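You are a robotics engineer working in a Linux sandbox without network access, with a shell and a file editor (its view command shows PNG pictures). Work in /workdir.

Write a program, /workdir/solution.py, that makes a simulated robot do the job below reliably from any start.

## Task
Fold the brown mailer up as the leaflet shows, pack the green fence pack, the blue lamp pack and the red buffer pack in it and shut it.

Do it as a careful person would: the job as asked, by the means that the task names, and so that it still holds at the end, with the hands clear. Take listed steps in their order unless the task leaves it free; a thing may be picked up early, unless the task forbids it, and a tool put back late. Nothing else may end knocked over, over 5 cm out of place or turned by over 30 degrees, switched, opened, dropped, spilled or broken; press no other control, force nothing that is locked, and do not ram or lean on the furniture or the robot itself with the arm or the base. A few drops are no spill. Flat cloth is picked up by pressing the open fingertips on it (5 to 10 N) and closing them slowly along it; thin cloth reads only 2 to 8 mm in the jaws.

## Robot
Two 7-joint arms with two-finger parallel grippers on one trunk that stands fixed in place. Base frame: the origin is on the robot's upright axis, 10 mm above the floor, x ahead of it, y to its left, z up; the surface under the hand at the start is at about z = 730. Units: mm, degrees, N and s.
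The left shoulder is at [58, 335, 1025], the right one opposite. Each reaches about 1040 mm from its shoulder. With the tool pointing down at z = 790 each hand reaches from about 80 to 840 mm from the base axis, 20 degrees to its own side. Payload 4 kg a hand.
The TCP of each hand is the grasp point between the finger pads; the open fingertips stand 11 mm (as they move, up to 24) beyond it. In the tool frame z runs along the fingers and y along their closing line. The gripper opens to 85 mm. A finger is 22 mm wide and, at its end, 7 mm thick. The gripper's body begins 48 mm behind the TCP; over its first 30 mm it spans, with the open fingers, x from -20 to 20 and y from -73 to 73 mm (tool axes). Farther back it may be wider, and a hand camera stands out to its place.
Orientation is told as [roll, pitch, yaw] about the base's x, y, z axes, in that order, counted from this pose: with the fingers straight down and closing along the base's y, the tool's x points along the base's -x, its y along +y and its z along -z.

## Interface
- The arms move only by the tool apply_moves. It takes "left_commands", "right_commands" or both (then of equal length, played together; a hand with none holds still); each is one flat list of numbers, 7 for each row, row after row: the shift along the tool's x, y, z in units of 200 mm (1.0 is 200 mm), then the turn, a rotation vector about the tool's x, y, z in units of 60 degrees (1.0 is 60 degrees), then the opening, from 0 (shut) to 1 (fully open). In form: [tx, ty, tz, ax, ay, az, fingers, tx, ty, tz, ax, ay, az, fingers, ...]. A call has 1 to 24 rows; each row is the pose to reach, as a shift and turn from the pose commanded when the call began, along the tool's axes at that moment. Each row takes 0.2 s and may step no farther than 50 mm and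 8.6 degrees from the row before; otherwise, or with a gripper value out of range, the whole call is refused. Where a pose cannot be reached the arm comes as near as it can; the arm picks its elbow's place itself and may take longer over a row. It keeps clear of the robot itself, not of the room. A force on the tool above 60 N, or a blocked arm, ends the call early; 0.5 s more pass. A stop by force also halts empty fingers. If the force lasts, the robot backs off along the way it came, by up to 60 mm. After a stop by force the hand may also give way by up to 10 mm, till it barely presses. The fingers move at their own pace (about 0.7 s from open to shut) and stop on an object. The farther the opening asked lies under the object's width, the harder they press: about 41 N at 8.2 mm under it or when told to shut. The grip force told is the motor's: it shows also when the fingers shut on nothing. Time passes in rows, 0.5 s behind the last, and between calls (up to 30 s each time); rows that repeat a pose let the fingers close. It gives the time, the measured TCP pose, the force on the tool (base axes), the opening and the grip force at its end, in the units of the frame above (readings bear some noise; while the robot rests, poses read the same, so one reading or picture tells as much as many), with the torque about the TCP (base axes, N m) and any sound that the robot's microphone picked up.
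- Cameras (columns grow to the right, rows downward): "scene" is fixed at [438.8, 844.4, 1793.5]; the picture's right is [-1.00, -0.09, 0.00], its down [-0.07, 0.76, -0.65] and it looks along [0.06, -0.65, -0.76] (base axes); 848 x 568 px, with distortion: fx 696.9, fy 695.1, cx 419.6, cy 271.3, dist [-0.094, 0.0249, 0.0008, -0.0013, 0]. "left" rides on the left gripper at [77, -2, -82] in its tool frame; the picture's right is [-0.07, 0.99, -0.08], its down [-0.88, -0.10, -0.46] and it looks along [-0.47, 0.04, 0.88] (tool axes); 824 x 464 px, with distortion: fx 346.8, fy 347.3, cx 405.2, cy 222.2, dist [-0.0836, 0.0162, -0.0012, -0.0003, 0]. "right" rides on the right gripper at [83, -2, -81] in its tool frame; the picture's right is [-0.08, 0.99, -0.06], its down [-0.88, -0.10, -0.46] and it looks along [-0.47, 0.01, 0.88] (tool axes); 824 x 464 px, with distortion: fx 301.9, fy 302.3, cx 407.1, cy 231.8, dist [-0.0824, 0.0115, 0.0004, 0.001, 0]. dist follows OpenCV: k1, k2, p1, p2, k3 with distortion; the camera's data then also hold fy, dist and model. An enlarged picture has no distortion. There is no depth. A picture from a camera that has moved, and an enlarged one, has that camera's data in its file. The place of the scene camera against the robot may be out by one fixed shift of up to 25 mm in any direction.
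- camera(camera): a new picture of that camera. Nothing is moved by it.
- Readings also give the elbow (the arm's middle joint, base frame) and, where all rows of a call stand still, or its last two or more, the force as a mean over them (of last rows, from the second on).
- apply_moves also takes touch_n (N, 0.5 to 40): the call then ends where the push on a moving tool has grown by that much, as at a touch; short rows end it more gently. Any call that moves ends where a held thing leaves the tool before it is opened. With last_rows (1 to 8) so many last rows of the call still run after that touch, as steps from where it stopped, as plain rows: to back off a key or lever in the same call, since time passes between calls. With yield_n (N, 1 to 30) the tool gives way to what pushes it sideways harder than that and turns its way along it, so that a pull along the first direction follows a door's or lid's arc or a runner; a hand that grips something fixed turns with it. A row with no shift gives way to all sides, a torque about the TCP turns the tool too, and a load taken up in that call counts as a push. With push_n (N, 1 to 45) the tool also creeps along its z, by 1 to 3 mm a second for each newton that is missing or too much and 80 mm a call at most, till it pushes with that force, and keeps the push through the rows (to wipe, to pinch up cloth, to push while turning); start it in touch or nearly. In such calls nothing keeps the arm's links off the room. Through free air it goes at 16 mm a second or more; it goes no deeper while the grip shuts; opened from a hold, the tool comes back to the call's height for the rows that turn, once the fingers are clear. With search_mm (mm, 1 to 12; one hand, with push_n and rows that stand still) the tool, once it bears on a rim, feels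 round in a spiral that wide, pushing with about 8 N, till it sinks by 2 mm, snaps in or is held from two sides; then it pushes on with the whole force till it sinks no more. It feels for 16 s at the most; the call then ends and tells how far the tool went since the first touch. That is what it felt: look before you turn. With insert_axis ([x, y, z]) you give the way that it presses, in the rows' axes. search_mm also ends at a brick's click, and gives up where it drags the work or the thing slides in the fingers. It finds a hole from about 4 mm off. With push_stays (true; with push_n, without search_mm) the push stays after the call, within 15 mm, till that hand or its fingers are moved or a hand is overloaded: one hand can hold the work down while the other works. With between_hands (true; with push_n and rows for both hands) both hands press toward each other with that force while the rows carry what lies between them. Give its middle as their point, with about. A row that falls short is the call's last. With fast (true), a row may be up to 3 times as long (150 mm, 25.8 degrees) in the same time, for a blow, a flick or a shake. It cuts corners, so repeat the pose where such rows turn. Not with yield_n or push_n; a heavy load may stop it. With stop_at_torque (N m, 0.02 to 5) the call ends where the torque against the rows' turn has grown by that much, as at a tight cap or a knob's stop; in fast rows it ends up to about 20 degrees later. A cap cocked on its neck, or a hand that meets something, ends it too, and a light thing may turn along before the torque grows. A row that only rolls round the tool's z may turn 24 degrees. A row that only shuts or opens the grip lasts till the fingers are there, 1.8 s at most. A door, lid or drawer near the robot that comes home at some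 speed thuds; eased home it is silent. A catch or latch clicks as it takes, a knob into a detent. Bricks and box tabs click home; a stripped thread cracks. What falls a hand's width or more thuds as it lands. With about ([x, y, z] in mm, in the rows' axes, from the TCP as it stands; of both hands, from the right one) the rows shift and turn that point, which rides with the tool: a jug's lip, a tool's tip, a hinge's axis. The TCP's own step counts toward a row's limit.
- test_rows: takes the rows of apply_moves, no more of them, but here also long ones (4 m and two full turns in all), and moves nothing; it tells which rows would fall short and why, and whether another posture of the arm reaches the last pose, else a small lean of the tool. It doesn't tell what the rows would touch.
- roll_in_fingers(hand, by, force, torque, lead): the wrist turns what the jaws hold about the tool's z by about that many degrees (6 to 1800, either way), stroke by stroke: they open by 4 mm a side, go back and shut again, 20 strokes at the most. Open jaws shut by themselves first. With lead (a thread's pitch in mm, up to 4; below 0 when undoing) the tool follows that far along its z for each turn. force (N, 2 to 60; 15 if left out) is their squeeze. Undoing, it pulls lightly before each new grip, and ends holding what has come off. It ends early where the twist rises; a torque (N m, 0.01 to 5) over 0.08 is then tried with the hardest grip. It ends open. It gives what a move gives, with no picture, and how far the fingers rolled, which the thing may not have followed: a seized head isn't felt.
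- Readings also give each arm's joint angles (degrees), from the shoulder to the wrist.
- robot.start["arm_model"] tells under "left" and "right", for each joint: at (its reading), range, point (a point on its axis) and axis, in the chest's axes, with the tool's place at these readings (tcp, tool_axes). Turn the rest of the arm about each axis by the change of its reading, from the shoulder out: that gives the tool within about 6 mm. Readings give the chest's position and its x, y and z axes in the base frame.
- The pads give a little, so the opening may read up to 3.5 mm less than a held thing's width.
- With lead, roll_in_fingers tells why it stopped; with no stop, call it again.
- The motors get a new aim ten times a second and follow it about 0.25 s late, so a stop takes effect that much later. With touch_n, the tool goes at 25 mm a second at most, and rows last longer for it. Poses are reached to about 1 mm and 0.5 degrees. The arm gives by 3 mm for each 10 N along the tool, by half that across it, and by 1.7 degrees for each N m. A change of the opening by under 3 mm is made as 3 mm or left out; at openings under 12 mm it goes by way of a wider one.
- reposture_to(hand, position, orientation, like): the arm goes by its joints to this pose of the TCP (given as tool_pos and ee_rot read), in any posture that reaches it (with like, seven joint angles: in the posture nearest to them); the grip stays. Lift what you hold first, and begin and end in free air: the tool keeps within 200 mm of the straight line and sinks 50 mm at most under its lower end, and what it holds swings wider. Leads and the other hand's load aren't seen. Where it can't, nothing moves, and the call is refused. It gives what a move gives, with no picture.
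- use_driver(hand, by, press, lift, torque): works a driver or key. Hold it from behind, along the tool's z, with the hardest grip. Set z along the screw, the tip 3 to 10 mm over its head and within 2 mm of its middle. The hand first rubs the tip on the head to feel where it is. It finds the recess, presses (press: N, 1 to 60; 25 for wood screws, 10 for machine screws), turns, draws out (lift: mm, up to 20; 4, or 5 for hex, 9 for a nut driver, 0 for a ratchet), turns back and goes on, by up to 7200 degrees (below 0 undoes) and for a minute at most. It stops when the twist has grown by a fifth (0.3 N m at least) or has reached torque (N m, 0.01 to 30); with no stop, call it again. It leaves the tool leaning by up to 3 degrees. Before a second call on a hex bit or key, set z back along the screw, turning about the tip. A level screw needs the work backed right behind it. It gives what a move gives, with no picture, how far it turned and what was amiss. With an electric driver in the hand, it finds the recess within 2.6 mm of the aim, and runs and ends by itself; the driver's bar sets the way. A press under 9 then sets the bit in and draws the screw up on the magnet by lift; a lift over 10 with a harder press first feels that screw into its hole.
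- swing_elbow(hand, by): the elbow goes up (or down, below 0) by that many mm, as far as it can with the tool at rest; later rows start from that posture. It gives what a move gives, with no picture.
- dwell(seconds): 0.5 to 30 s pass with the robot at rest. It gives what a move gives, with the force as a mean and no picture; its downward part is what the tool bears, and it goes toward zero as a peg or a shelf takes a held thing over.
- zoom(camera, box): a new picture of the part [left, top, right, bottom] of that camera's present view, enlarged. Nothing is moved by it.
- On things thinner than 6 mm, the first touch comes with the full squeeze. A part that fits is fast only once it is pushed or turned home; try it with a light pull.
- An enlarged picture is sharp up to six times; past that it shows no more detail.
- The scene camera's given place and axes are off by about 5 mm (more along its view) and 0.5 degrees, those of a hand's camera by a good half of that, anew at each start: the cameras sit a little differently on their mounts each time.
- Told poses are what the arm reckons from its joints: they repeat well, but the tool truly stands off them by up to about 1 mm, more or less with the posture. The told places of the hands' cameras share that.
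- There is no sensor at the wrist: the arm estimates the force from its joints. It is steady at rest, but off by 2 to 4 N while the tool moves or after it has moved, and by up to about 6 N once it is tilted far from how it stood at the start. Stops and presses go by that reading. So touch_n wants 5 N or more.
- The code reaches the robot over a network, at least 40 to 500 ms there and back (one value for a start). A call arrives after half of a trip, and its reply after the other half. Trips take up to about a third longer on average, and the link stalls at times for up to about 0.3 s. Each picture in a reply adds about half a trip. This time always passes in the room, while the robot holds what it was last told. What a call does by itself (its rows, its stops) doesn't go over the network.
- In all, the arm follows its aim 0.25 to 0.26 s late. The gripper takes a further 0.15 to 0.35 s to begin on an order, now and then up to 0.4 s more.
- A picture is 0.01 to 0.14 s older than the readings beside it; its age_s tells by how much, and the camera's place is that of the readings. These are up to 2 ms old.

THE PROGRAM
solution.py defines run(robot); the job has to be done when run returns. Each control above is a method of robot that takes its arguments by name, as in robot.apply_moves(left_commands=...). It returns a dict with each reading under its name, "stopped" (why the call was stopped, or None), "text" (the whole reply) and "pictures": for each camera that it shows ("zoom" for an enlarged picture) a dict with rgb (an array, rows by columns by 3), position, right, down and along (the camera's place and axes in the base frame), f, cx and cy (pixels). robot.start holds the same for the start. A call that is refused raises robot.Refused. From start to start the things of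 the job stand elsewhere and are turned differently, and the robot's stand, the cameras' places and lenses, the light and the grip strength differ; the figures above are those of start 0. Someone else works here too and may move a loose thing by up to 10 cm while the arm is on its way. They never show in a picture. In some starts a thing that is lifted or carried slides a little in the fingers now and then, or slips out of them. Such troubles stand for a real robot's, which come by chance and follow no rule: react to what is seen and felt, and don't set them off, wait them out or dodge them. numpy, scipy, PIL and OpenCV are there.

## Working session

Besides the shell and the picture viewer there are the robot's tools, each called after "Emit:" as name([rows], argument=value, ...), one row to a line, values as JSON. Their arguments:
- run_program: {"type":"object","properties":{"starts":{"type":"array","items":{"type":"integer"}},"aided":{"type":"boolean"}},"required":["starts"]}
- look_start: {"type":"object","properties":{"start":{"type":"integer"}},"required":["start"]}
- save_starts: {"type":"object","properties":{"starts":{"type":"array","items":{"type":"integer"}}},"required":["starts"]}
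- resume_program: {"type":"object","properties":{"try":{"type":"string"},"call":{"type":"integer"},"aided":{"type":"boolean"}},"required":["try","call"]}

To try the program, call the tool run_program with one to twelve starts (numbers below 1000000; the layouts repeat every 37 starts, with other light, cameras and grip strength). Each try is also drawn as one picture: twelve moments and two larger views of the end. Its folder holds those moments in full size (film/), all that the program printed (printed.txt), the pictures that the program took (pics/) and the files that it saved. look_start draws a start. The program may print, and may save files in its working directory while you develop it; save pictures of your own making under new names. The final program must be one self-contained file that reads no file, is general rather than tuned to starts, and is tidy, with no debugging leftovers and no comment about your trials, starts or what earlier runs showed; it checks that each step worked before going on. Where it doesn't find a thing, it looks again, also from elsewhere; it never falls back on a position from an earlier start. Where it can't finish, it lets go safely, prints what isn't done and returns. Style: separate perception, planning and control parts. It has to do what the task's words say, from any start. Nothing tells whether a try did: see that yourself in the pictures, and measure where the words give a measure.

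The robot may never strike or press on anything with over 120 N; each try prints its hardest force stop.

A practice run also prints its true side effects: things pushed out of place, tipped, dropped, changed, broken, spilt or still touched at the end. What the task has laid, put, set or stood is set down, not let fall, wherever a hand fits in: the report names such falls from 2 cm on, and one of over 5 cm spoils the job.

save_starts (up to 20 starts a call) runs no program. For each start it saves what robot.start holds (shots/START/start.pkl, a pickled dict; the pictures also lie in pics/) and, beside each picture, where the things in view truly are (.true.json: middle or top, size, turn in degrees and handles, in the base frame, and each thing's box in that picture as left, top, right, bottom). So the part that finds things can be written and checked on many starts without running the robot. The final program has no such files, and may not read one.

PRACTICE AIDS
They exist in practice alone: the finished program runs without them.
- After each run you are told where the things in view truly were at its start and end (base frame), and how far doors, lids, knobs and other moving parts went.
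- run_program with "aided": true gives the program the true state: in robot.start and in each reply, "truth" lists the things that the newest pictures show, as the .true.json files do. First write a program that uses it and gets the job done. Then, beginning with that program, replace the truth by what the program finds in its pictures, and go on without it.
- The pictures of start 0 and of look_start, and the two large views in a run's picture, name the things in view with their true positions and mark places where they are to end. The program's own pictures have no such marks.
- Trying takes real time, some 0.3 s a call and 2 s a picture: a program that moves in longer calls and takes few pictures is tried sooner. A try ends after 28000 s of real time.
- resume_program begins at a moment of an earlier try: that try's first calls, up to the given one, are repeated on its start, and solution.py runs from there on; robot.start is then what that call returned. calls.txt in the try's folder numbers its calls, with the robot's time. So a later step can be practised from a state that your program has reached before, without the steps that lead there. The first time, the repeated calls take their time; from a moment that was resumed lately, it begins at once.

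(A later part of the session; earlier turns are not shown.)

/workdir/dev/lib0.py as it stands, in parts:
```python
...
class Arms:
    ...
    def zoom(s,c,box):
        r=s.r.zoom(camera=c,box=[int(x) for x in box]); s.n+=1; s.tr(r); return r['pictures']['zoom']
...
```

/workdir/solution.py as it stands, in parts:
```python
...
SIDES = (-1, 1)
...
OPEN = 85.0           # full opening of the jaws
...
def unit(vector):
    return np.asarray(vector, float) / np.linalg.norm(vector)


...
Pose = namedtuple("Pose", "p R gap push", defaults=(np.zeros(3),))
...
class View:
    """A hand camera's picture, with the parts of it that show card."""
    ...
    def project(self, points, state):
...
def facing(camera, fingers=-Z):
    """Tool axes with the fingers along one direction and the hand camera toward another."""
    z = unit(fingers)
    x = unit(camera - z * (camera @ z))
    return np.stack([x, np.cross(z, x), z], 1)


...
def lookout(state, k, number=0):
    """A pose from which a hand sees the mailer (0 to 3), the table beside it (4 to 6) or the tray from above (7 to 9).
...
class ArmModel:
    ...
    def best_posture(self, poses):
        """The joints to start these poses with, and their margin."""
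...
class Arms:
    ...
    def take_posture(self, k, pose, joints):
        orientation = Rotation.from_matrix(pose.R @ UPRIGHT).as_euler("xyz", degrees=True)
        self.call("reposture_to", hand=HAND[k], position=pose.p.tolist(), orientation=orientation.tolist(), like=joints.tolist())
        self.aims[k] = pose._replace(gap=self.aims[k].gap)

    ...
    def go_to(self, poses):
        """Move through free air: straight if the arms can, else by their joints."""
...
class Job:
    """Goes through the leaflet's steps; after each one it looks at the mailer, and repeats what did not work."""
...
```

Emit:
run_program(starts=[3,5,8,47,86,124], aided=true)

```text
start 3: the program crashed; ended at 0 s after 1 calls; force stops 0; side effects: none; picture: runs/082_start3/film.png
truly, at the start (base frame, mm): brown mailer middle [484.0, 88.0, 746.0], turned -114.0 degrees; green fence pack middle [464.0, 444.0, 753.0], turned -73.0 degrees; brown mailer inside top [487.0, 87.0, 747.0], turned -114.0 degrees; blue lamp pack middle [439.0, -224.0, 752.0], turned -99.0 degrees; red buffer pack middle [326.0, 451.0, 753.0], turned -67.0 degrees; brown mailer left inner wall middle [575.0, 293.0, 746.0], turned to 0.0 degrees (shut 90.0, open 0.0); brown mailer left front ear middle [450.0, 247.0, 746.0], turned to -0.0 degrees (shut 90.0, open 0.0); brown mailer left wall top middle [559.0, 257.0, 746.0], turned to 0.0 degrees (shut 90.0, open 0.0); brown mailer left outer wall middle [543.0, 220.0, 746.0], turned to -0.0 degrees (shut 90.0, open 0.0); blue plug middle [520.0, 599.0, 751.0], turned 77.0 degrees; brown mailer right front ear middle [343.0, 8.0, 746.0], turned to -0.0 degrees (shut 90.0, open 0.0); brown mailer right outer wall middle [425.0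, -44.0, 746.0], turned to -0.0 degrees (shut 90.0, open 0.0); brown mailer right wall top middle [408.0, -80.0, 746.0], turned to 0.0 degrees (shut 90.0, open 0.0); brown mailer right inner wall middle [392.0, -116.0, 746.0], turned to 0.0 degrees (shut 90.0, open 0.0); red plug middle [618.0, 596.0, 751.0], turned -165.0 degrees; yellow plug middle [526.0, 642.0, 751.0], turned 101.0 degrees
truly, at the end (base frame, mm): brown mailer middle [484.0, 88.0, 746.0], turned -114.0 degrees; green fence pack middle [464.0, 444.0, 753.0], turned -73.0 degrees; brown mailer inside top [487.0, 87.0, 747.0], turned -114.0 degrees; blue lamp pack middle [439.0, -224.0, 752.0], turned -99.0 degrees; red buffer pack middle [326.0, 451.0, 753.0], turned -67.0 degrees; brown mailer left inner wall middle [575.0, 293.0, 746.0], turned to 0.0 degrees (shut 90.0, open 0.0); brown mailer left front ear middle [450.0, 247.0, 746.0], turned to -0.0 degrees (shut 90.0, open 0.0); brown mailer left wall top middle [559.0, 257.0, 746.0], turned to 0.0 degrees (shut 90.0, open 0.0); brown mailer left outer wall middle [543.0, 220.0, 746.0], turned to -0.0 degrees (shut 90.0, open 0.0); blue plug middle [520.0, 599.0, 751.0], turned 77.0 degrees; brown mailer right front ear middle [343.0, 8.0, 746.0], turned to -0.0 degrees (shut 90.0, open 0.0); brown mailer right outer wall middle [425.0, -44.0, 746.0], turned to -0.0 degrees (shut 90.0, open 0.0); brown mailer right wall top middle [408.0, -80.0, 746.0], turned to 0.0 degrees (shut 90.0, open 0.0); brown mailer right inner wall middle [392.0, -116.0, 746.0], turned to 0.0 degrees (shut 90.0, open 0.0); red plug middle [618.0, 596.0, 751.0], turned -165.0 degrees; yellow plug middle [526.0, 642.0, 751.0], turned 101.0 degrees
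truly, parts that move: brown mailer left inner wall turns from 90 (shut) to 0 (open) degrees: 0 at the start, 0 to 0 on the way, 0 at the end; brown mailer left front ear turns from 90 (shut) to 0 (open) degrees: -0 at the start, -0 to -0 on the way, -0 at the end; brown mailer left wall top turns from 90 (shut) to 0 (open) degrees: 0 at the start, 0 to 0 on the way, 0 at the end; brown mailer left outer wall turns from 90 (shut) to 0 (open) degrees: -0 at the start, -0 to -0 on the way, -0 at the end; brown mailer right front ear turns from 90 (shut) to 0 (open) degrees: -0 at the start, -0 to -0 on the way, -0 at the end; brown mailer right outer wall turns from 90 (shut) to 0 (open) degrees: -0 at the start, -0 to -0 on the way, -0 at the end; brown mailer right wall top turns from 90 (shut) to 0 (open) degrees: 0 at the start, 0 to 0 on the way, 0 at the end; brown mailer right inner wall turns from 90 (shut) to 0 (open) degrees: 0 at the start, 0 to 0 on the way, 0 at the end
Traceback (most recent call last):
  File "solution.py", line 1634, in run
    A.take_posture(k, pose, A.models[k].best_posture([pose])[0])
    ~~~~~~~~~~~~~~^^^^^^^^^^^^^^^^^^^^^^^^^^^^^^^^^^^^^^^^^^^^^^
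  File "solution.py", line 1379, in take_posture
    self.call("reposture_to", hand=HAND[k], position=pose.p.tolist(), orientation=orientation.tolist(), like=joints.tolist())
    ~~~~~~~~~^^^^^^^^^^^^^^^^^^^^^^^^^^^^^^^^^^^^^^^^^^^^^^^^^^^^^^^^^^^^^^^^^^^^^^^^^^^^^^^^^^^^^^^^^^^^^^^^^^^^^^^^^^^^^^^^
  File "solution.py", line 1288, in call
    raise Trouble(f"the robot refused: {refusal}") from None
<run_path>.Trouble: the robot refused: it found no way there; nothing moved

start 5: the program crashed; ended at 0 s after 1 calls; force stops 0; side effects: none; picture: runs/082_start5/film.png
truly, at the start (base frame, mm): brown mailer middle [404.0, -86.0, 732.0], turned -95.0 degrees; green fence pack middle [350.0, -455.0, 740.0], turned -73.0 degrees; brown mailer inside top [408.0, -86.0, 734.0], turned -95.0 degrees; blue lamp pack middle [286.0, 231.0, 739.0], turned -61.0 degrees; red buffer pack middle [393.0, 263.0, 739.0], turned -80.0 degrees; brown mailer right back ear middle [496.0, -229.0, 732.0], turned to 0.0 degrees (shut 90.0, open 0.0); brown mailer left inner wall middle [426.0, 147.0, 732.0], turned to 0.0 degrees (shut 90.0, open 0.0); brown mailer right outer wall middle [390.0, -233.0, 732.0], turned to 0.0 degrees (shut 90.0, open 0.0); brown mailer right lid wing middle [603.0, -232.0, 732.0], turned to 0.0 degrees (shut 90.0, open 0.0); brown mailer left wall top middle [422.0, 104.0, 732.0], turned to 0.0 degrees (shut 90.0, open 0.0); blue plug middle [447.0, 350.0, 737.0], turned 66.0 degrees; brown mailer right wall top middle [386.0, -276.0, 732.0], turned to 0.0 degrees (shut 90.0, open 0.0); brown mailer back wall middle [510.0, -96.0, 732.0], turned to -0.0 degrees (shut 90.0, open 0.0); red plug middle [539.0, 376.0, 737.0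], turned -175.0 degrees; brown mailer right inner wall middle [382.0, -319.0, 732.0], turned to 0.0 degrees (shut 90.0, open 0.0); brown mailer left outer wall middle [418.0, 61.0, 732.0], turned to 0.0 degrees (shut 90.0, open 0.0)
truly, at the end (base frame, mm): brown mailer middle [404.0, -86.0, 732.0], turned -95.0 degrees; green fence pack middle [350.0, -455.0, 740.0], turned -73.0 degrees; brown mailer inside top [408.0, -86.0, 734.0], turned -95.0 degrees; blue lamp pack middle [286.0, 231.0, 739.0], turned -61.0 degrees; red buffer pack middle [393.0, 263.0, 739.0], turned -80.0 degrees; brown mailer right back ear middle [496.0, -229.0, 732.0], turned to 0.0 degrees (shut 90.0, open 0.0); brown mailer left inner wall middle [426.0, 147.0, 732.0], turned to 0.0 degrees (shut 90.0, open 0.0); brown mailer right lid wing middle [603.0, -232.0, 732.0], turned to 0.0 degrees (shut 90.0, open 0.0); brown mailer right outer wall middle [390.0, -233.0, 732.0], turned to 0.0 degrees (shut 90.0, open 0.0); brown mailer left wall top middle [422.0, 104.0, 732.0], turned to 0.0 degrees (shut 90.0, open 0.0); blue plug middle [447.0, 350.0, 737.0], turned 66.0 degrees; brown mailer right wall top middle [386.0, -276.0, 732.0], turned to 0.0 degrees (shut 90.0, open 0.0); brown mailer back wall middle [510.0, -96.0, 732.0], turned to -0.0 degrees (shut 90.0, open 0.0); red plug middle [539.0, 376.0, 737.0], turned -175.0 degrees; brown mailer right inner wall middle [382.0, -319.0, 732.0], turned to 0.0 degrees (shut 90.0, open 0.0); brown mailer left outer wall middle [418.0, 61.0, 732.0], turned to 0.0 degrees (shut 90.0, open 0.0)
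truly, parts that move: brown mailer right back ear turns from 90 (shut) to 0 (open) degrees: 0 at the start, 0 to 0 on the way, 0 at the end; brown mailer left inner wall turns from 90 (shut) to 0 (open) degrees: 0 at the start, 0 to 0 on the way, 0 at the end; brown mailer right outer wall turns from 90 (shut) to 0 (open) degrees: 0 at the start, 0 to 0 on the way, 0 at the end; brown mailer right lid wing turns from 90 (shut) to 0 (open) degrees: 0 at the start, 0 to 0 on the way, 0 at the end; brown mailer left wall top turns from 90 (shut) to 0 (open) degrees: 0 at the start, 0 to 0 on the way, 0 at the end; brown mailer right wall top turns from 90 (shut) to 0 (open) degrees: 0 at the start, 0 to 0 on the way, 0 at the end; brown mailer back wall turns from 90 (shut) to 0 (open) degrees: -0 at the start, -0 to -0 on the way, -0 at the end; brown mailer right inner wall turns from 90 (shut) to 0 (open) degrees: 0 at the start, 0 to 0 on the way, 0 at the end
Traceback (most recent call last):
  File "solution.py", line 1634, in run
    A.take_posture(k, pose, A.models[k].best_posture([pose])[0])
    ~~~~~~~~~~~~~~^^^^^^^^^^^^^^^^^^^^^^^^^^^^^^^^^^^^^^^^^^^^^^
  File "solution.py", line 1379, in take_posture
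    self.call("reposture_to", hand=HAND[k], position=pose.p.tolist(), orientation=orientation.tolist(), like=joints.tolist())
    ~~~~~~~~~^^^^^^^^^^^^^^^^^^^^^^^^^^^^^^^^^^^^^^^^^^^^^^^^^^^^^^^^^^^^^^^^^^^^^^^^^^^^^^^^^^^^^^^^^^^^^^^^^^^^^^^^^^^^^^^^
  File "solution.py", line 1288, in call
    raise Trouble(f"the robot refused: {refusal}") from None
<run_path>.Trouble: the robot refused: it found no way there; nothing moved

start 8: the program crashed; ended at 0 s after 1 calls; force stops 0; side effects: none; picture: runs/082_start8/film.png
truly, at the start (base frame, mm): brown mailer middle [447.0, 47.0, 735.0], turned -96.0 degrees; green fence pack middle [403.0, 382.0, 742.0], turned -77.0 degrees; brown mailer inside top [451.0, 46.0, 736.0], turned -96.0 degrees; blue lamp pack middle [432.0, -298.0, 742.0], turned -91.0 degrees; red buffer pack middle [292.0, 401.0, 742.0], turned -83.0 degrees; brown mailer right back ear middle [528.0, -94.0, 735.0], turned to 0.0 degrees (shut 90.0, open 0.0); brown mailer right lid wing middle [623.0, -92.0, 735.0], turned to 0.0 degrees (shut 90.0, open 0.0); brown mailer right outer wall middle [434.0, -94.0, 735.0], turned to 0.0 degrees (shut 90.0, open 0.0); brown mailer right wall top middle [430.0, -131.0, 735.0], turned to 0.0 degrees (shut 90.0, open 0.0); brown mailer back wall middle [542.0, 38.0, 735.0], turned to -0.0 degrees (shut 90.0, open 0.0); brown mailer right inner wall middle [427.0, -166.0, 735.0], turned to 0.0 degrees (shut 90.0, open 0.0); brown mailer lid middle [635.0, 29.0, 735.0], turned to -0.0 degrees (shut 90.0, open 0.0); brown mailer left inner wall middle [468.0, 260.0, 735.0], turned to 0.0 degrees (shut 90.0, open 0.0); brown mailer left wall top middle [464.0, 224.0, 735.0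], turned to 0.0 degrees (shut 90.0, open 0.0); brown mailer right front ear middle [341.0, -76.0, 735.0], turned to -0.0 degrees (shut 90.0, open 0.0); brown mailer left outer wall middle [461.0, 188.0, 735.0], turned to 0.0 degrees (shut 90.0, open 0.0)
truly, at the end (base frame, mm): brown mailer middle [447.0, 47.0, 735.0], turned -96.0 degrees; green fence pack middle [403.0, 382.0, 742.0], turned -77.0 degrees; brown mailer inside top [451.0, 46.0, 736.0], turned -96.0 degrees; blue lamp pack middle [432.0, -298.0, 742.0], turned -91.0 degrees; red buffer pack middle [292.0, 401.0, 742.0], turned -83.0 degrees; brown mailer right back ear middle [528.0, -94.0, 735.0], turned to 0.0 degrees (shut 90.0, open 0.0); brown mailer right lid wing middle [623.0, -92.0, 735.0], turned to 0.0 degrees (shut 90.0, open 0.0); brown mailer right outer wall middle [434.0, -94.0, 735.0], turned to 0.0 degrees (shut 90.0, open 0.0); brown mailer right wall top middle [430.0, -131.0, 735.0], turned to 0.0 degrees (shut 90.0, open 0.0); brown mailer back wall middle [542.0, 38.0, 735.0], turned to -0.0 degrees (shut 90.0, open 0.0); brown mailer right inner wall middle [427.0, -166.0, 735.0], turned to 0.0 degrees (shut 90.0, open 0.0); brown mailer lid middle [635.0, 29.0, 735.0], turned to -0.0 degrees (shut 90.0, open 0.0); brown mailer left inner wall middle [468.0, 260.0, 735.0], turned to 0.0 degrees (shut 90.0, open 0.0); brown mailer left wall top middle [464.0, 224.0, 735.0], turned to 0.0 degrees (shut 90.0, open 0.0); brown mailer right front ear middle [341.0, -76.0, 735.0], turned to -0.0 degrees (shut 90.0, open 0.0); brown mailer left outer wall middle [461.0, 188.0, 735.0], turned to 0.0 degrees (shut 90.0, open 0.0)
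truly, parts that move: brown mailer right back ear turns from 90 (shut) to 0 (open) degrees: 0 at the start, 0 to 0 on the way, 0 at the end; brown mailer right lid wing turns from 90 (shut) to 0 (open) degrees: 0 at the start, 0 to 0 on the way, 0 at the end; brown mailer right outer wall turns from 90 (shut) to 0 (open) degrees: 0 at the start, 0 to 0 on the way, 0 at the end; brown mailer right wall top turns from 90 (shut) to 0 (open) degrees: 0 at the start, 0 to 0 on the way, 0 at the end; brown mailer back wall turns from 90 (shut) to 0 (open) degrees: -0 at the start, -0 to -0 on the way, -0 at the end; brown mailer right inner wall turns from 90 (shut) to 0 (open) degrees: 0 at the start, 0 to 0 on the way, 0 at the end; brown mailer lid turns from 90 (shut) to 0 (open) degrees: -0 at the start, -0 to -0 on the way, -0 at the end; brown mailer left inner wall turns from 90 (shut) to 0 (open) degrees: 0 at the start, 0 to 0 on the way, 0 at the end
Traceback (most recent call last):
  File "solution.py", line 1634, in run
    A.take_posture(k, pose, A.models[k].best_posture([pose])[0])
    ~~~~~~~~~~~~~~^^^^^^^^^^^^^^^^^^^^^^^^^^^^^^^^^^^^^^^^^^^^^^
  File "solution.py", line 1379, in take_posture
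    self.call("reposture_to", hand=HAND[k], position=pose.p.tolist(), orientation=orientation.tolist(), like=joints.tolist())
    ~~~~~~~~~^^^^^^^^^^^^^^^^^^^^^^^^^^^^^^^^^^^^^^^^^^^^^^^^^^^^^^^^^^^^^^^^^^^^^^^^^^^^^^^^^^^^^^^^^^^^^^^^^^^^^^^^^^^^^^^^
  File "solution.py", line 1288, in call
    raise Trouble(f"the robot refused: {refusal}") from None
<run_path>.Trouble: the robot refused: it found no way there; nothing moved

start 47: the program crashed; ended at 0 s after 1 calls; force stops 0; side effects: none; picture: runs/082_start47/film.png
truly, at the start (base frame, mm): brown mailer middle [469.0, -114.0, 743.0], turned -95.0 degrees; green fence pack middle [470.0, 225.0, 751.0], turned -106.0 degrees; brown mailer inside top [473.0, -114.0, 745.0], turned -95.0 degrees; blue lamp pack middle [583.0, 239.0, 750.0], turned -86.0 degrees; red buffer pack middle [343.0, -458.0, 750.0], turned -130.0 degrees; brown mailer left inner wall middle [490.0, 112.0, 743.0], turned to 0.0 degrees (shut 90.0, open 0.0); brown mailer left wall top middle [486.0, 72.0, 743.0], turned to 0.0 degrees (shut 90.0, open 0.0); brown mailer left outer wall middle [483.0, 31.0, 743.0], turned to 0.0 degrees (shut 90.0, open 0.0); brown mailer left front ear middle [384.0, 27.0, 743.0], turned to -0.0 degrees (shut 90.0, open 0.0); brown mailer right outer wall middle [456.0, -258.0, 743.0], turned to 0.0 degrees (shut 90.0, open 0.0); brown mailer right wall top middle [452.0, -299.0, 743.0], turned to 0.0 degrees (shut 90.0, open 0.0); brown mailer right inner wall middle [448.0, -339.0, 743.0], turned to 0.0 degrees (shut 90.0, open 0.0); brown mailer right back ear middle [555.0, -254.0, 743.0], turned to 0.0 degrees (shut 90.0, open 0.0); brown mailer right front ear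 middle [360.0, -236.0, 743.0], turned to -0.0 degrees (shut 90.0, open 0.0); brown mailer left back ear middle [579.0, 9.0, 743.0], turned to 0.0 degrees (shut 90.0, open 0.0); brown mailer back wall middle [568.0, -123.0, 743.0], turned to -0.0 degrees (shut 90.0, open 0.0)
truly, at the end (base frame, mm): brown mailer middle [469.0, -114.0, 743.0], turned -95.0 degrees; green fence pack middle [470.0, 225.0, 751.0], turned -106.0 degrees; brown mailer inside top [473.0, -114.0, 745.0], turned -95.0 degrees; blue lamp pack middle [583.0, 239.0, 750.0], turned -86.0 degrees; red buffer pack middle [343.0, -458.0, 750.0], turned -130.0 degrees; brown mailer left inner wall middle [490.0, 112.0, 743.0], turned to 0.0 degrees (shut 90.0, open 0.0); brown mailer left wall top middle [486.0, 72.0, 743.0], turned to 0.0 degrees (shut 90.0, open 0.0); brown mailer left outer wall middle [483.0, 31.0, 743.0], turned to 0.0 degrees (shut 90.0, open 0.0); brown mailer left front ear middle [384.0, 27.0, 743.0], turned to -0.0 degrees (shut 90.0, open 0.0); brown mailer right outer wall middle [456.0, -258.0, 743.0], turned to 0.0 degrees (shut 90.0, open 0.0); brown mailer right wall top middle [452.0, -299.0, 743.0], turned to 0.0 degrees (shut 90.0, open 0.0); brown mailer right inner wall middle [448.0, -339.0, 743.0], turned to 0.0 degrees (shut 90.0, open 0.0); brown mailer right back ear middle [555.0, -254.0, 743.0], turned to 0.0 degrees (shut 90.0, open 0.0); brown mailer right front ear middle [360.0, -236.0, 743.0], turned to -0.0 degrees (shut 90.0, open 0.0); brown mailer left back ear middle [579.0, 9.0, 743.0], turned to 0.0 degrees (shut 90.0, open 0.0); brown mailer back wall middle [568.0, -123.0, 743.0], turned to -0.0 degrees (shut 90.0, open 0.0)
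truly, parts that move: brown mailer left inner wall turns from 90 (shut) to 0 (open) degrees: 0 at the start, 0 to 0 on the way, 0 at the end; brown mailer left wall top turns from 90 (shut) to 0 (open) degrees: 0 at the start, 0 to 0 on the way, 0 at the end; brown mailer left outer wall turns from 90 (shut) to 0 (open) degrees: 0 at the start, 0 to 0 on the way, 0 at the end; brown mailer left front ear turns from 90 (shut) to 0 (open) degrees: -0 at the start, -0 to -0 on the way, -0 at the end; brown mailer right outer wall turns from 90 (shut) to 0 (open) degrees: 0 at the start, 0 to 0 on the way, 0 at the end; brown mailer right wall top turns from 90 (shut) to 0 (open) degrees: 0 at the start, 0 to 0 on the way, 0 at the end; brown mailer right inner wall turns from 90 (shut) to 0 (open) degrees: 0 at the start, 0 to 0 on the way, 0 at the end; brown mailer right back ear turns from 90 (shut) to 0 (open) degrees: 0 at the start, 0 to 0 on the way, 0 at the end
Traceback (most recent call last):
  File "solution.py", line 1634, in run
    A.take_posture(k, pose, A.models[k].best_posture([pose])[0])
    ~~~~~~~~~~~~~~^^^^^^^^^^^^^^^^^^^^^^^^^^^^^^^^^^^^^^^^^^^^^^
  File "solution.py", line 1379, in take_posture
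    self.call("reposture_to", hand=HAND[k], position=pose.p.tolist(), orientation=orientation.tolist(), like=joints.tolist())
    ~~~~~~~~~^^^^^^^^^^^^^^^^^^^^^^^^^^^^^^^^^^^^^^^^^^^^^^^^^^^^^^^^^^^^^^^^^^^^^^^^^^^^^^^^^^^^^^^^^^^^^^^^^^^^^^^^^^^^^^^^
  File "solution.py", line 1288, in call
    raise Trouble(f"the robot refused: {refusal}") from None
<run_path>.Trouble: the robot refused: it found no way there; nothing moved

start 86: the program crashed; ended at 1 s after 1 calls; force stops 0; side effects: none; picture: runs/082_start86/film.png
truly, at the start (base frame, mm): brown mailer middle [528.0, -101.0, 742.0], turned -81.0 degrees; green fence pack middle [407.0, -437.0, 750.0], turned 92.0 degrees; brown mailer inside top [532.0, -100.0, 744.0], turned -81.0 degrees; blue lamp pack middle [450.0, 268.0, 748.0], turned 82.0 degrees; red buffer pack middle [560.0, 218.0, 749.0], turned -90.0 degrees; brown mailer right inner wall middle [562.0, -325.0, 742.0], turned to 0.0 degrees (shut 90.0, open 0.0); brown mailer right wall top middle [556.0, -287.0, 742.0], turned to 0.0 degrees (shut 90.0, open 0.0); brown mailer right outer wall middle [550.0, -248.0, 742.0], turned to 0.0 degrees (shut 90.0, open 0.0); brown mailer right front ear middle [449.0, -253.0, 742.0], turned to -0.0 degrees (shut 90.0, open 0.0); brown mailer right back ear middle [648.0, -223.0, 742.0], turned to 0.0 degrees (shut 90.0, open 0.0); brown mailer front wall middle [428.0, -116.0, 742.0], turned to 0.0 degrees (shut 90.0, open 0.0); brown mailer right lid wing middle [747.0, -198.0, 742.0], turned to 0.0 degrees (shut 90.0, open 0.0); brown mailer back wall middle [629.0, -86.0, 742.0], turned to -0.0 degrees (shut 90.0, open 0.0); brown mailer left inner wall middle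 [494.0, 123.0, 742.0], turned to 0.0 degrees (shut 90.0, open 0.0); brown mailer left wall top middle [500.0, 85.0, 742.0], turned to 0.0 degrees (shut 90.0, open 0.0); brown mailer left outer wall middle [506.0, 46.0, 742.0], turned to 0.0 degrees (shut 90.0, open 0.0)
truly, at the end (base frame, mm): brown mailer middle [528.0, -101.0, 742.0], turned -81.0 degrees; green fence pack middle [407.0, -437.0, 750.0], turned 92.0 degrees; brown mailer inside top [532.0, -100.0, 744.0], turned -81.0 degrees; blue lamp pack middle [450.0, 268.0, 748.0], turned 82.0 degrees; red buffer pack middle [560.0, 218.0, 749.0], turned -90.0 degrees; brown mailer right inner wall middle [562.0, -325.0, 742.0], turned to 0.0 degrees (shut 90.0, open 0.0); brown mailer right wall top middle [556.0, -287.0, 742.0], turned to 0.0 degrees (shut 90.0, open 0.0); brown mailer right outer wall middle [550.0, -248.0, 742.0], turned to 0.0 degrees (shut 90.0, open 0.0); brown mailer right front ear middle [449.0, -253.0, 742.0], turned to -0.0 degrees (shut 90.0, open 0.0); brown mailer right back ear middle [648.0, -223.0, 742.0], turned to 0.0 degrees (shut 90.0, open 0.0); brown mailer front wall middle [428.0, -116.0, 742.0], turned to 0.0 degrees (shut 90.0, open 0.0); brown mailer right lid wing middle [747.0, -198.0, 742.0], turned to 0.0 degrees (shut 90.0, open 0.0); brown mailer back wall middle [629.0, -86.0, 742.0], turned to -0.0 degrees (shut 90.0, open 0.0); brown mailer left inner wall middle [494.0, 123.0, 742.0], turned to 0.0 degrees (shut 90.0, open 0.0); brown mailer left wall top middle [500.0, 85.0, 742.0], turned to 0.0 degrees (shut 90.0, open 0.0); brown mailer left outer wall middle [506.0, 46.0, 742.0], turned to 0.0 degrees (shut 90.0, open 0.0)
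truly, parts that move: brown mailer right inner wall turns from 90 (shut) to 0 (open) degrees: 0 at the start, 0 to 0 on the way, 0 at the end; brown mailer right wall top turns from 90 (shut) to 0 (open) degrees: 0 at the start, 0 to 0 on the way, 0 at the end; brown mailer right outer wall turns from 90 (shut) to 0 (open) degrees: 0 at the start, 0 to 0 on the way, 0 at the end; brown mailer right front ear turns from 90 (shut) to 0 (open) degrees: -0 at the start, -0 to -0 on the way, -0 at the end; brown mailer right back ear turns from 90 (shut) to 0 (open) degrees: 0 at the start, 0 to 0 on the way, 0 at the end; brown mailer front wall turns from 90 (shut) to 0 (open) degrees: 0 at the start, 0 to 0 on the way, 0 at the end; brown mailer right lid wing turns from 90 (shut) to 0 (open) degrees: 0 at the start, 0 to 0 on the way, 0 at the end; brown mailer back wall turns from 90 (shut) to 0 (open) degrees: -0 at the start, -0 to -0 on the way, -0 at the end
Traceback (most recent call last):
  File "solution.py", line 1634, in run
    A.take_posture(k, pose, A.models[k].best_posture([pose])[0])
    ~~~~~~~~~~~~~~^^^^^^^^^^^^^^^^^^^^^^^^^^^^^^^^^^^^^^^^^^^^^^
  File "solution.py", line 1379, in take_posture
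    self.call("reposture_to", hand=HAND[k], position=pose.p.tolist(), orientation=orientation.tolist(), like=joints.tolist())
    ~~~~~~~~~^^^^^^^^^^^^^^^^^^^^^^^^^^^^^^^^^^^^^^^^^^^^^^^^^^^^^^^^^^^^^^^^^^^^^^^^^^^^^^^^^^^^^^^^^^^^^^^^^^^^^^^^^^^^^^^^
  File "solution.py", line 1288, in call
    raise Trouble(f"the robot refused: {refusal}") from None
<run_path>.Trouble: the robot refused: it found no way there; nothing moved

start 124: the program crashed; ended at 0 s after 1 calls; force stops 0; side effects: none; picture: runs/082_start124/film.png
truly, at the start (base frame, mm): brown mailer middle [536.0, -72.0, 735.0], turned -105.0 degrees; green fence pack middle [547.0, 315.0, 742.0], turned -104.0 degrees; brown mailer inside top [540.0, -73.0, 736.0], turned -105.0 degrees; blue lamp pack middle [646.0, 261.0, 742.0], turned -70.0 degrees; red buffer pack middle [414.0, -382.0, 741.0], turned -137.0 degrees; brown mailer left inner wall middle [588.0, 127.0, 735.0], turned to 0.0 degrees (shut 90.0, open 0.0); brown mailer left wall top middle [578.0, 92.0, 735.0], turned to 0.0 degrees (shut 90.0, open 0.0); brown mailer left front ear middle [475.0, 71.0, 735.0], turned to -0.0 degrees (shut 90.0, open 0.0); brown mailer left outer wall middle [569.0, 56.0, 735.0], turned to 0.0 degrees (shut 90.0, open 0.0); brown mailer right wall top middle [493.0, -235.0, 735.0], turned to 0.0 degrees (shut 90.0, open 0.0); brown mailer right inner wall middle [484.0, -270.0, 735.0], turned to 0.0 degrees (shut 90.0, open 0.0); brown mailer right outer wall middle [503.0, -199.0, 735.0], turned to 0.0 degrees (shut 90.0, open 0.0); brown mailer left back ear middle [658.0, 23.0, 735.0], turned to 0.0 degrees (shut 90.0, open 0.0); brown mailer right front ear middle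 [414.0, -167.0, 735.0], turned to -0.0 degrees (shut 90.0, open 0.0); brown mailer right back ear middle [596.0, -214.0, 735.0], turned to 0.0 degrees (shut 90.0, open 0.0); brown mailer front wall middle [444.0, -48.0, 735.0], turned to 0.0 degrees (shut 90.0, open 0.0)
truly, at the end (base frame, mm): brown mailer middle [536.0, -72.0, 735.0], turned -105.0 degrees; green fence pack middle [547.0, 315.0, 742.0], turned -104.0 degrees; brown mailer inside top [540.0, -73.0, 736.0], turned -105.0 degrees; blue lamp pack middle [646.0, 261.0, 742.0], turned -70.0 degrees; red buffer pack middle [414.0, -382.0, 741.0], turned -137.0 degrees; brown mailer left inner wall middle [588.0, 127.0, 735.0], turned to 0.0 degrees (shut 90.0, open 0.0); brown mailer left wall top middle [578.0, 92.0, 735.0], turned to 0.0 degrees (shut 90.0, open 0.0); brown mailer left front ear middle [475.0, 71.0, 735.0], turned to -0.0 degrees (shut 90.0, open 0.0); brown mailer left outer wall middle [569.0, 56.0, 735.0], turned to 0.0 degrees (shut 90.0, open 0.0); brown mailer right wall top middle [493.0, -235.0, 735.0], turned to 0.0 degrees (shut 90.0, open 0.0); brown mailer right inner wall middle [484.0, -270.0, 735.0], turned to 0.0 degrees (shut 90.0, open 0.0); brown mailer right outer wall middle [503.0, -199.0, 735.0], turned to 0.0 degrees (shut 90.0, open 0.0); brown mailer left back ear middle [658.0, 23.0, 735.0], turned to 0.0 degrees (shut 90.0, open 0.0); brown mailer right front ear middle [414.0, -167.0, 735.0], turned to -0.0 degrees (shut 90.0, open 0.0); brown mailer right back ear middle [596.0, -214.0, 735.0], turned to 0.0 degrees (shut 90.0, open 0.0); brown mailer front wall middle [444.0, -48.0, 735.0], turned to 0.0 degrees (shut 90.0, open 0.0)
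truly, parts that move: brown mailer left inner wall turns from 90 (shut) to 0 (open) degrees: 0 at the start, 0 to 0 on the way, 0 at the end; brown mailer left wall top turns from 90 (shut) to 0 (open) degrees: 0 at the start, 0 to 0 on the way, 0 at the end; brown mailer left front ear turns from 90 (shut) to 0 (open) degrees: -0 at the start, -0 to -0 on the way, -0 at the end; brown mailer left outer wall turns from 90 (shut) to 0 (open) degrees: 0 at the start, 0 to 0 on the way, 0 at the end; brown mailer right wall top turns from 90 (shut) to 0 (open) degrees: 0 at the start, 0 to 0 on the way, 0 at the end; brown mailer right inner wall turns from 90 (shut) to 0 (open) degrees: 0 at the start, 0 to 0 on the way, 0 at the end; brown mailer right outer wall turns from 90 (shut) to 0 (open) degrees: 0 at the start, 0 to 0 on the way, 0 at the end; brown mailer left back ear turns from 90 (shut) to 0 (open) degrees: 0 at the start, 0 to 0 on the way, 0 at the end
Traceback (most recent call last):
  File "solution.py", line 1634, in run
    A.take_posture(k, pose, A.models[k].best_posture([pose])[0])
    ~~~~~~~~~~~~~~^^^^^^^^^^^^^^^^^^^^^^^^^^^^^^^^^^^^^^^^^^^^^^
  File "solution.py", line 1379, in take_posture
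    self.call("reposture_to", hand=HAND[k], position=pose.p.tolist(), orientation=orientation.tolist(), like=joints.tolist())
    ~~~~~~~~~^^^^^^^^^^^^^^^^^^^^^^^^^^^^^^^^^^^^^^^^^^^^^^^^^^^^^^^^^^^^^^^^^^^^^^^^^^^^^^^^^^^^^^^^^^^^^^^^^^^^^^^^^^^^^^^^
  File "solution.py", line 1288, in call
    raise Trouble(f"the robot refused: {refusal}") from None
<run_path>.Trouble: the robot refused: it found no way there; nothing moved
```

```bash
cd /workdir && cat src/*.py > solution.py && cat >> solution.py <<'E'

def run(robot):
    job = Job(robot); A = job.arms
    for k in SIDES:
        pose = lookout(job.state, k)
        A.take_posture(k, pose, A.models[k].best_posture([pose])[0])
    k = 1
    R = facing(-U, unit([0.75, 0.1, -0.65]))
    A.go_to({k: Pose(np.array([680., -40, 930]), R, OPEN)})
    r = robot.camera(camera="right")
    for t in r["truth"]:
        if "leaflet" in t["name"]:
            v = View("right", r["pictures"]["right"], np.zeros(2), A.pose(k))
            c = v.project(np.array([t["centre"]]), {})[0]
            d = 220 * v.focal[0] / np.linalg.norm(v.origin - t["centre"])
            robot.zoom(camera="right", box=[int(max(c[0]-d,0)), int(max(c[1]-d*.8,0)), int(min(c[0]+d,823)), int(min(c[1]+d*.8,463))])
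E
```

```text
(no output)
```

Emit:
run_program(starts=[3], aided=true)

```text
start 3: the program ran to its end; ended at 25 s after 4 calls; force stops 0; side effects: none; picture: runs/083_start3/film.png
truly, at the start (base frame, mm): brown mailer middle [484.0, 88.0, 746.0], turned -114.0 degrees; green fence pack middle [464.0, 444.0, 753.0], turned -73.0 degrees; brown mailer inside top [487.0, 87.0, 747.0], turned -114.0 degrees; blue lamp pack middle [439.0, -224.0, 752.0], turned -99.0 degrees; red buffer pack middle [326.0, 451.0, 753.0], turned -67.0 degrees; brown mailer left inner wall middle [575.0, 293.0, 746.0], turned to 0.0 degrees (shut 90.0, open 0.0); brown mailer left front ear middle [450.0, 247.0, 746.0], turned to -0.0 degrees (shut 90.0, open 0.0); brown mailer left wall top middle [559.0, 257.0, 746.0], turned to 0.0 degrees (shut 90.0, open 0.0); brown mailer left outer wall middle [543.0, 220.0, 746.0], turned to -0.0 degrees (shut 90.0, open 0.0); blue plug middle [520.0, 599.0, 751.0], turned 77.0 degrees; brown mailer right front ear middle [343.0, 8.0, 746.0], turned to -0.0 degrees (shut 90.0, open 0.0); brown mailer right outer wall middle [425.0, -44.0, 746.0], turned to -0.0 degrees (shut 90.0, open 0.0); brown mailer right wall top middle [408.0, -80.0, 746.0], turned to 0.0 degrees (shut 90.0, open 0.0); brown mailer right inner wall middle [392.0, -116.0, 746.0], turned to 0.0 degrees (shut 90.0, open 0.0); red plug middle [618.0, 596.0, 751.0], turned -165.0 degrees; yellow plug middle [526.0, 642.0, 751.0], turned 101.0 degrees
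truly, at the end (base frame, mm): brown mailer middle [484.0, 88.0, 746.0], turned -114.0 degrees; green fence pack middle [464.0, 444.0, 753.0], turned -73.0 degrees; brown mailer inside top [487.0, 87.0, 747.0], turned -114.0 degrees; blue lamp pack middle [439.0, -224.0, 752.0], turned -99.0 degrees; red buffer pack middle [326.0, 451.0, 753.0], turned -67.0 degrees; brown mailer lid middle [660.0, 9.0, 746.0], turned to -0.0 degrees (shut 90.0, open 0.0); brown mailer tuck flap middle [744.0, -28.0, 746.0], turned to -0.0 degrees (shut 90.0, open 0.0); brown mailer right lid wing middle [609.0, -104.0, 746.0], turned to 0.0 degrees (shut 90.0, open 0.0); brown mailer back wall middle [573.0, 48.0, 746.0], turned to -0.0 degrees (shut 90.0, open 0.0); brown mailer left lid wing middle [711.0, 122.0, 746.0], turned to 0.0 degrees (shut 90.0, open 0.0); brown mailer right back ear middle [518.0, -71.0, 746.0], turned to 0.0 degrees (shut 90.0, open 0.0); brown mailer left front ear middle [450.0, 247.0, 746.0], turned to -0.0 degrees (shut 90.0, open 0.0); brown mailer left outer wall middle [543.0, 220.0, 746.0], turned to -0.0 degrees (shut 90.0, open 0.0); brown mailer left wall top middle [559.0, 257.0, 746.0], turned to 0.0 degrees (shut 90.0, open 0.0); brown mailer left inner wall middle [575.0, 293.0, 746.0], turned to 0.0 degrees (shut 90.0, open 0.0); brown mailer left back ear middle [625.0, 169.0, 746.0], turned to 0.0 degrees (shut 90.0, open 0.0)
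truly, parts that move: brown mailer left inner wall turns from 90 (shut) to 0 (open) degrees: 0 at the start, 0 to 0 on the way, 0 at the end; brown mailer left front ear turns from 90 (shut) to 0 (open) degrees: -0 at the start, -0 to -0 on the way, -0 at the end; brown mailer left wall top turns from 90 (shut) to 0 (open) degrees: 0 at the start, 0 to 0 on the way, 0 at the end; brown mailer left outer wall turns from 90 (shut) to 0 (open) degrees: -0 at the start, -0 to -0 on the way, -0 at the end; brown mailer right front ear turns from 90 (shut) to 0 (open) degrees: -0 at the start, -0 to -0 on the way, -0 at the end; brown mailer right outer wall turns from 90 (shut) to 0 (open) degrees: -0 at the start, -0 to -0 on the way, -0 at the end; brown mailer right wall top turns from 90 (shut) to 0 (open) degrees: 0 at the start, 0 to 0 on the way, 0 at the end; brown mailer right inner wall turns from 90 (shut) to 0 (open) degrees: 0 at the start, 0 to 0 on the way, 0 at the end
```

```bash
cd /workdir && ls runs/083_start3/pics; cp runs/083_start3/pics/$(ls runs/083_start3/pics | grep png | tail -1) tmp/a.png
```

```text
000_left.json
000_left.png
000_right.json
000_right.png
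000_scene.json
000_scene.png
006_right.json
006_right.png
```

View /workdir/tmp/a.png

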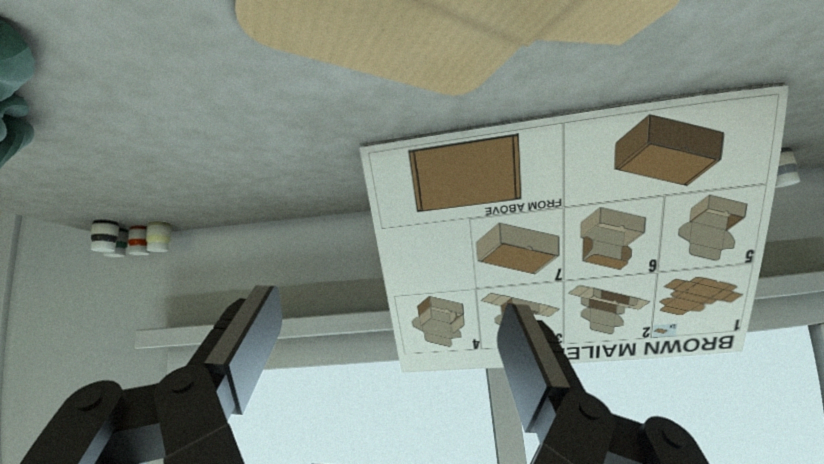

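```bash
cd /workdir && cat src/*.py > solution.py && cat >> solution.py <<'E'

def run(robot):
    job = Job(robot); A = job.arms
    for k in SIDES:
        pose = lookout(job.state, k)
        A.take_posture(k, pose, A.models[k].best_posture([pose])[0])
    k = 1
    R = facing(-U, unit([0.85, 0.0, -0.5]))
    A.go_to({k: Pose(np.array([610., -30, 960]), R, OPEN)})
    r = robot.camera(camera="right")
    for x in (60, 230, 400):
        robot.zoom(camera="right", box=[x, 0, x + 360, 270])
E
```

```text
(no output)
```

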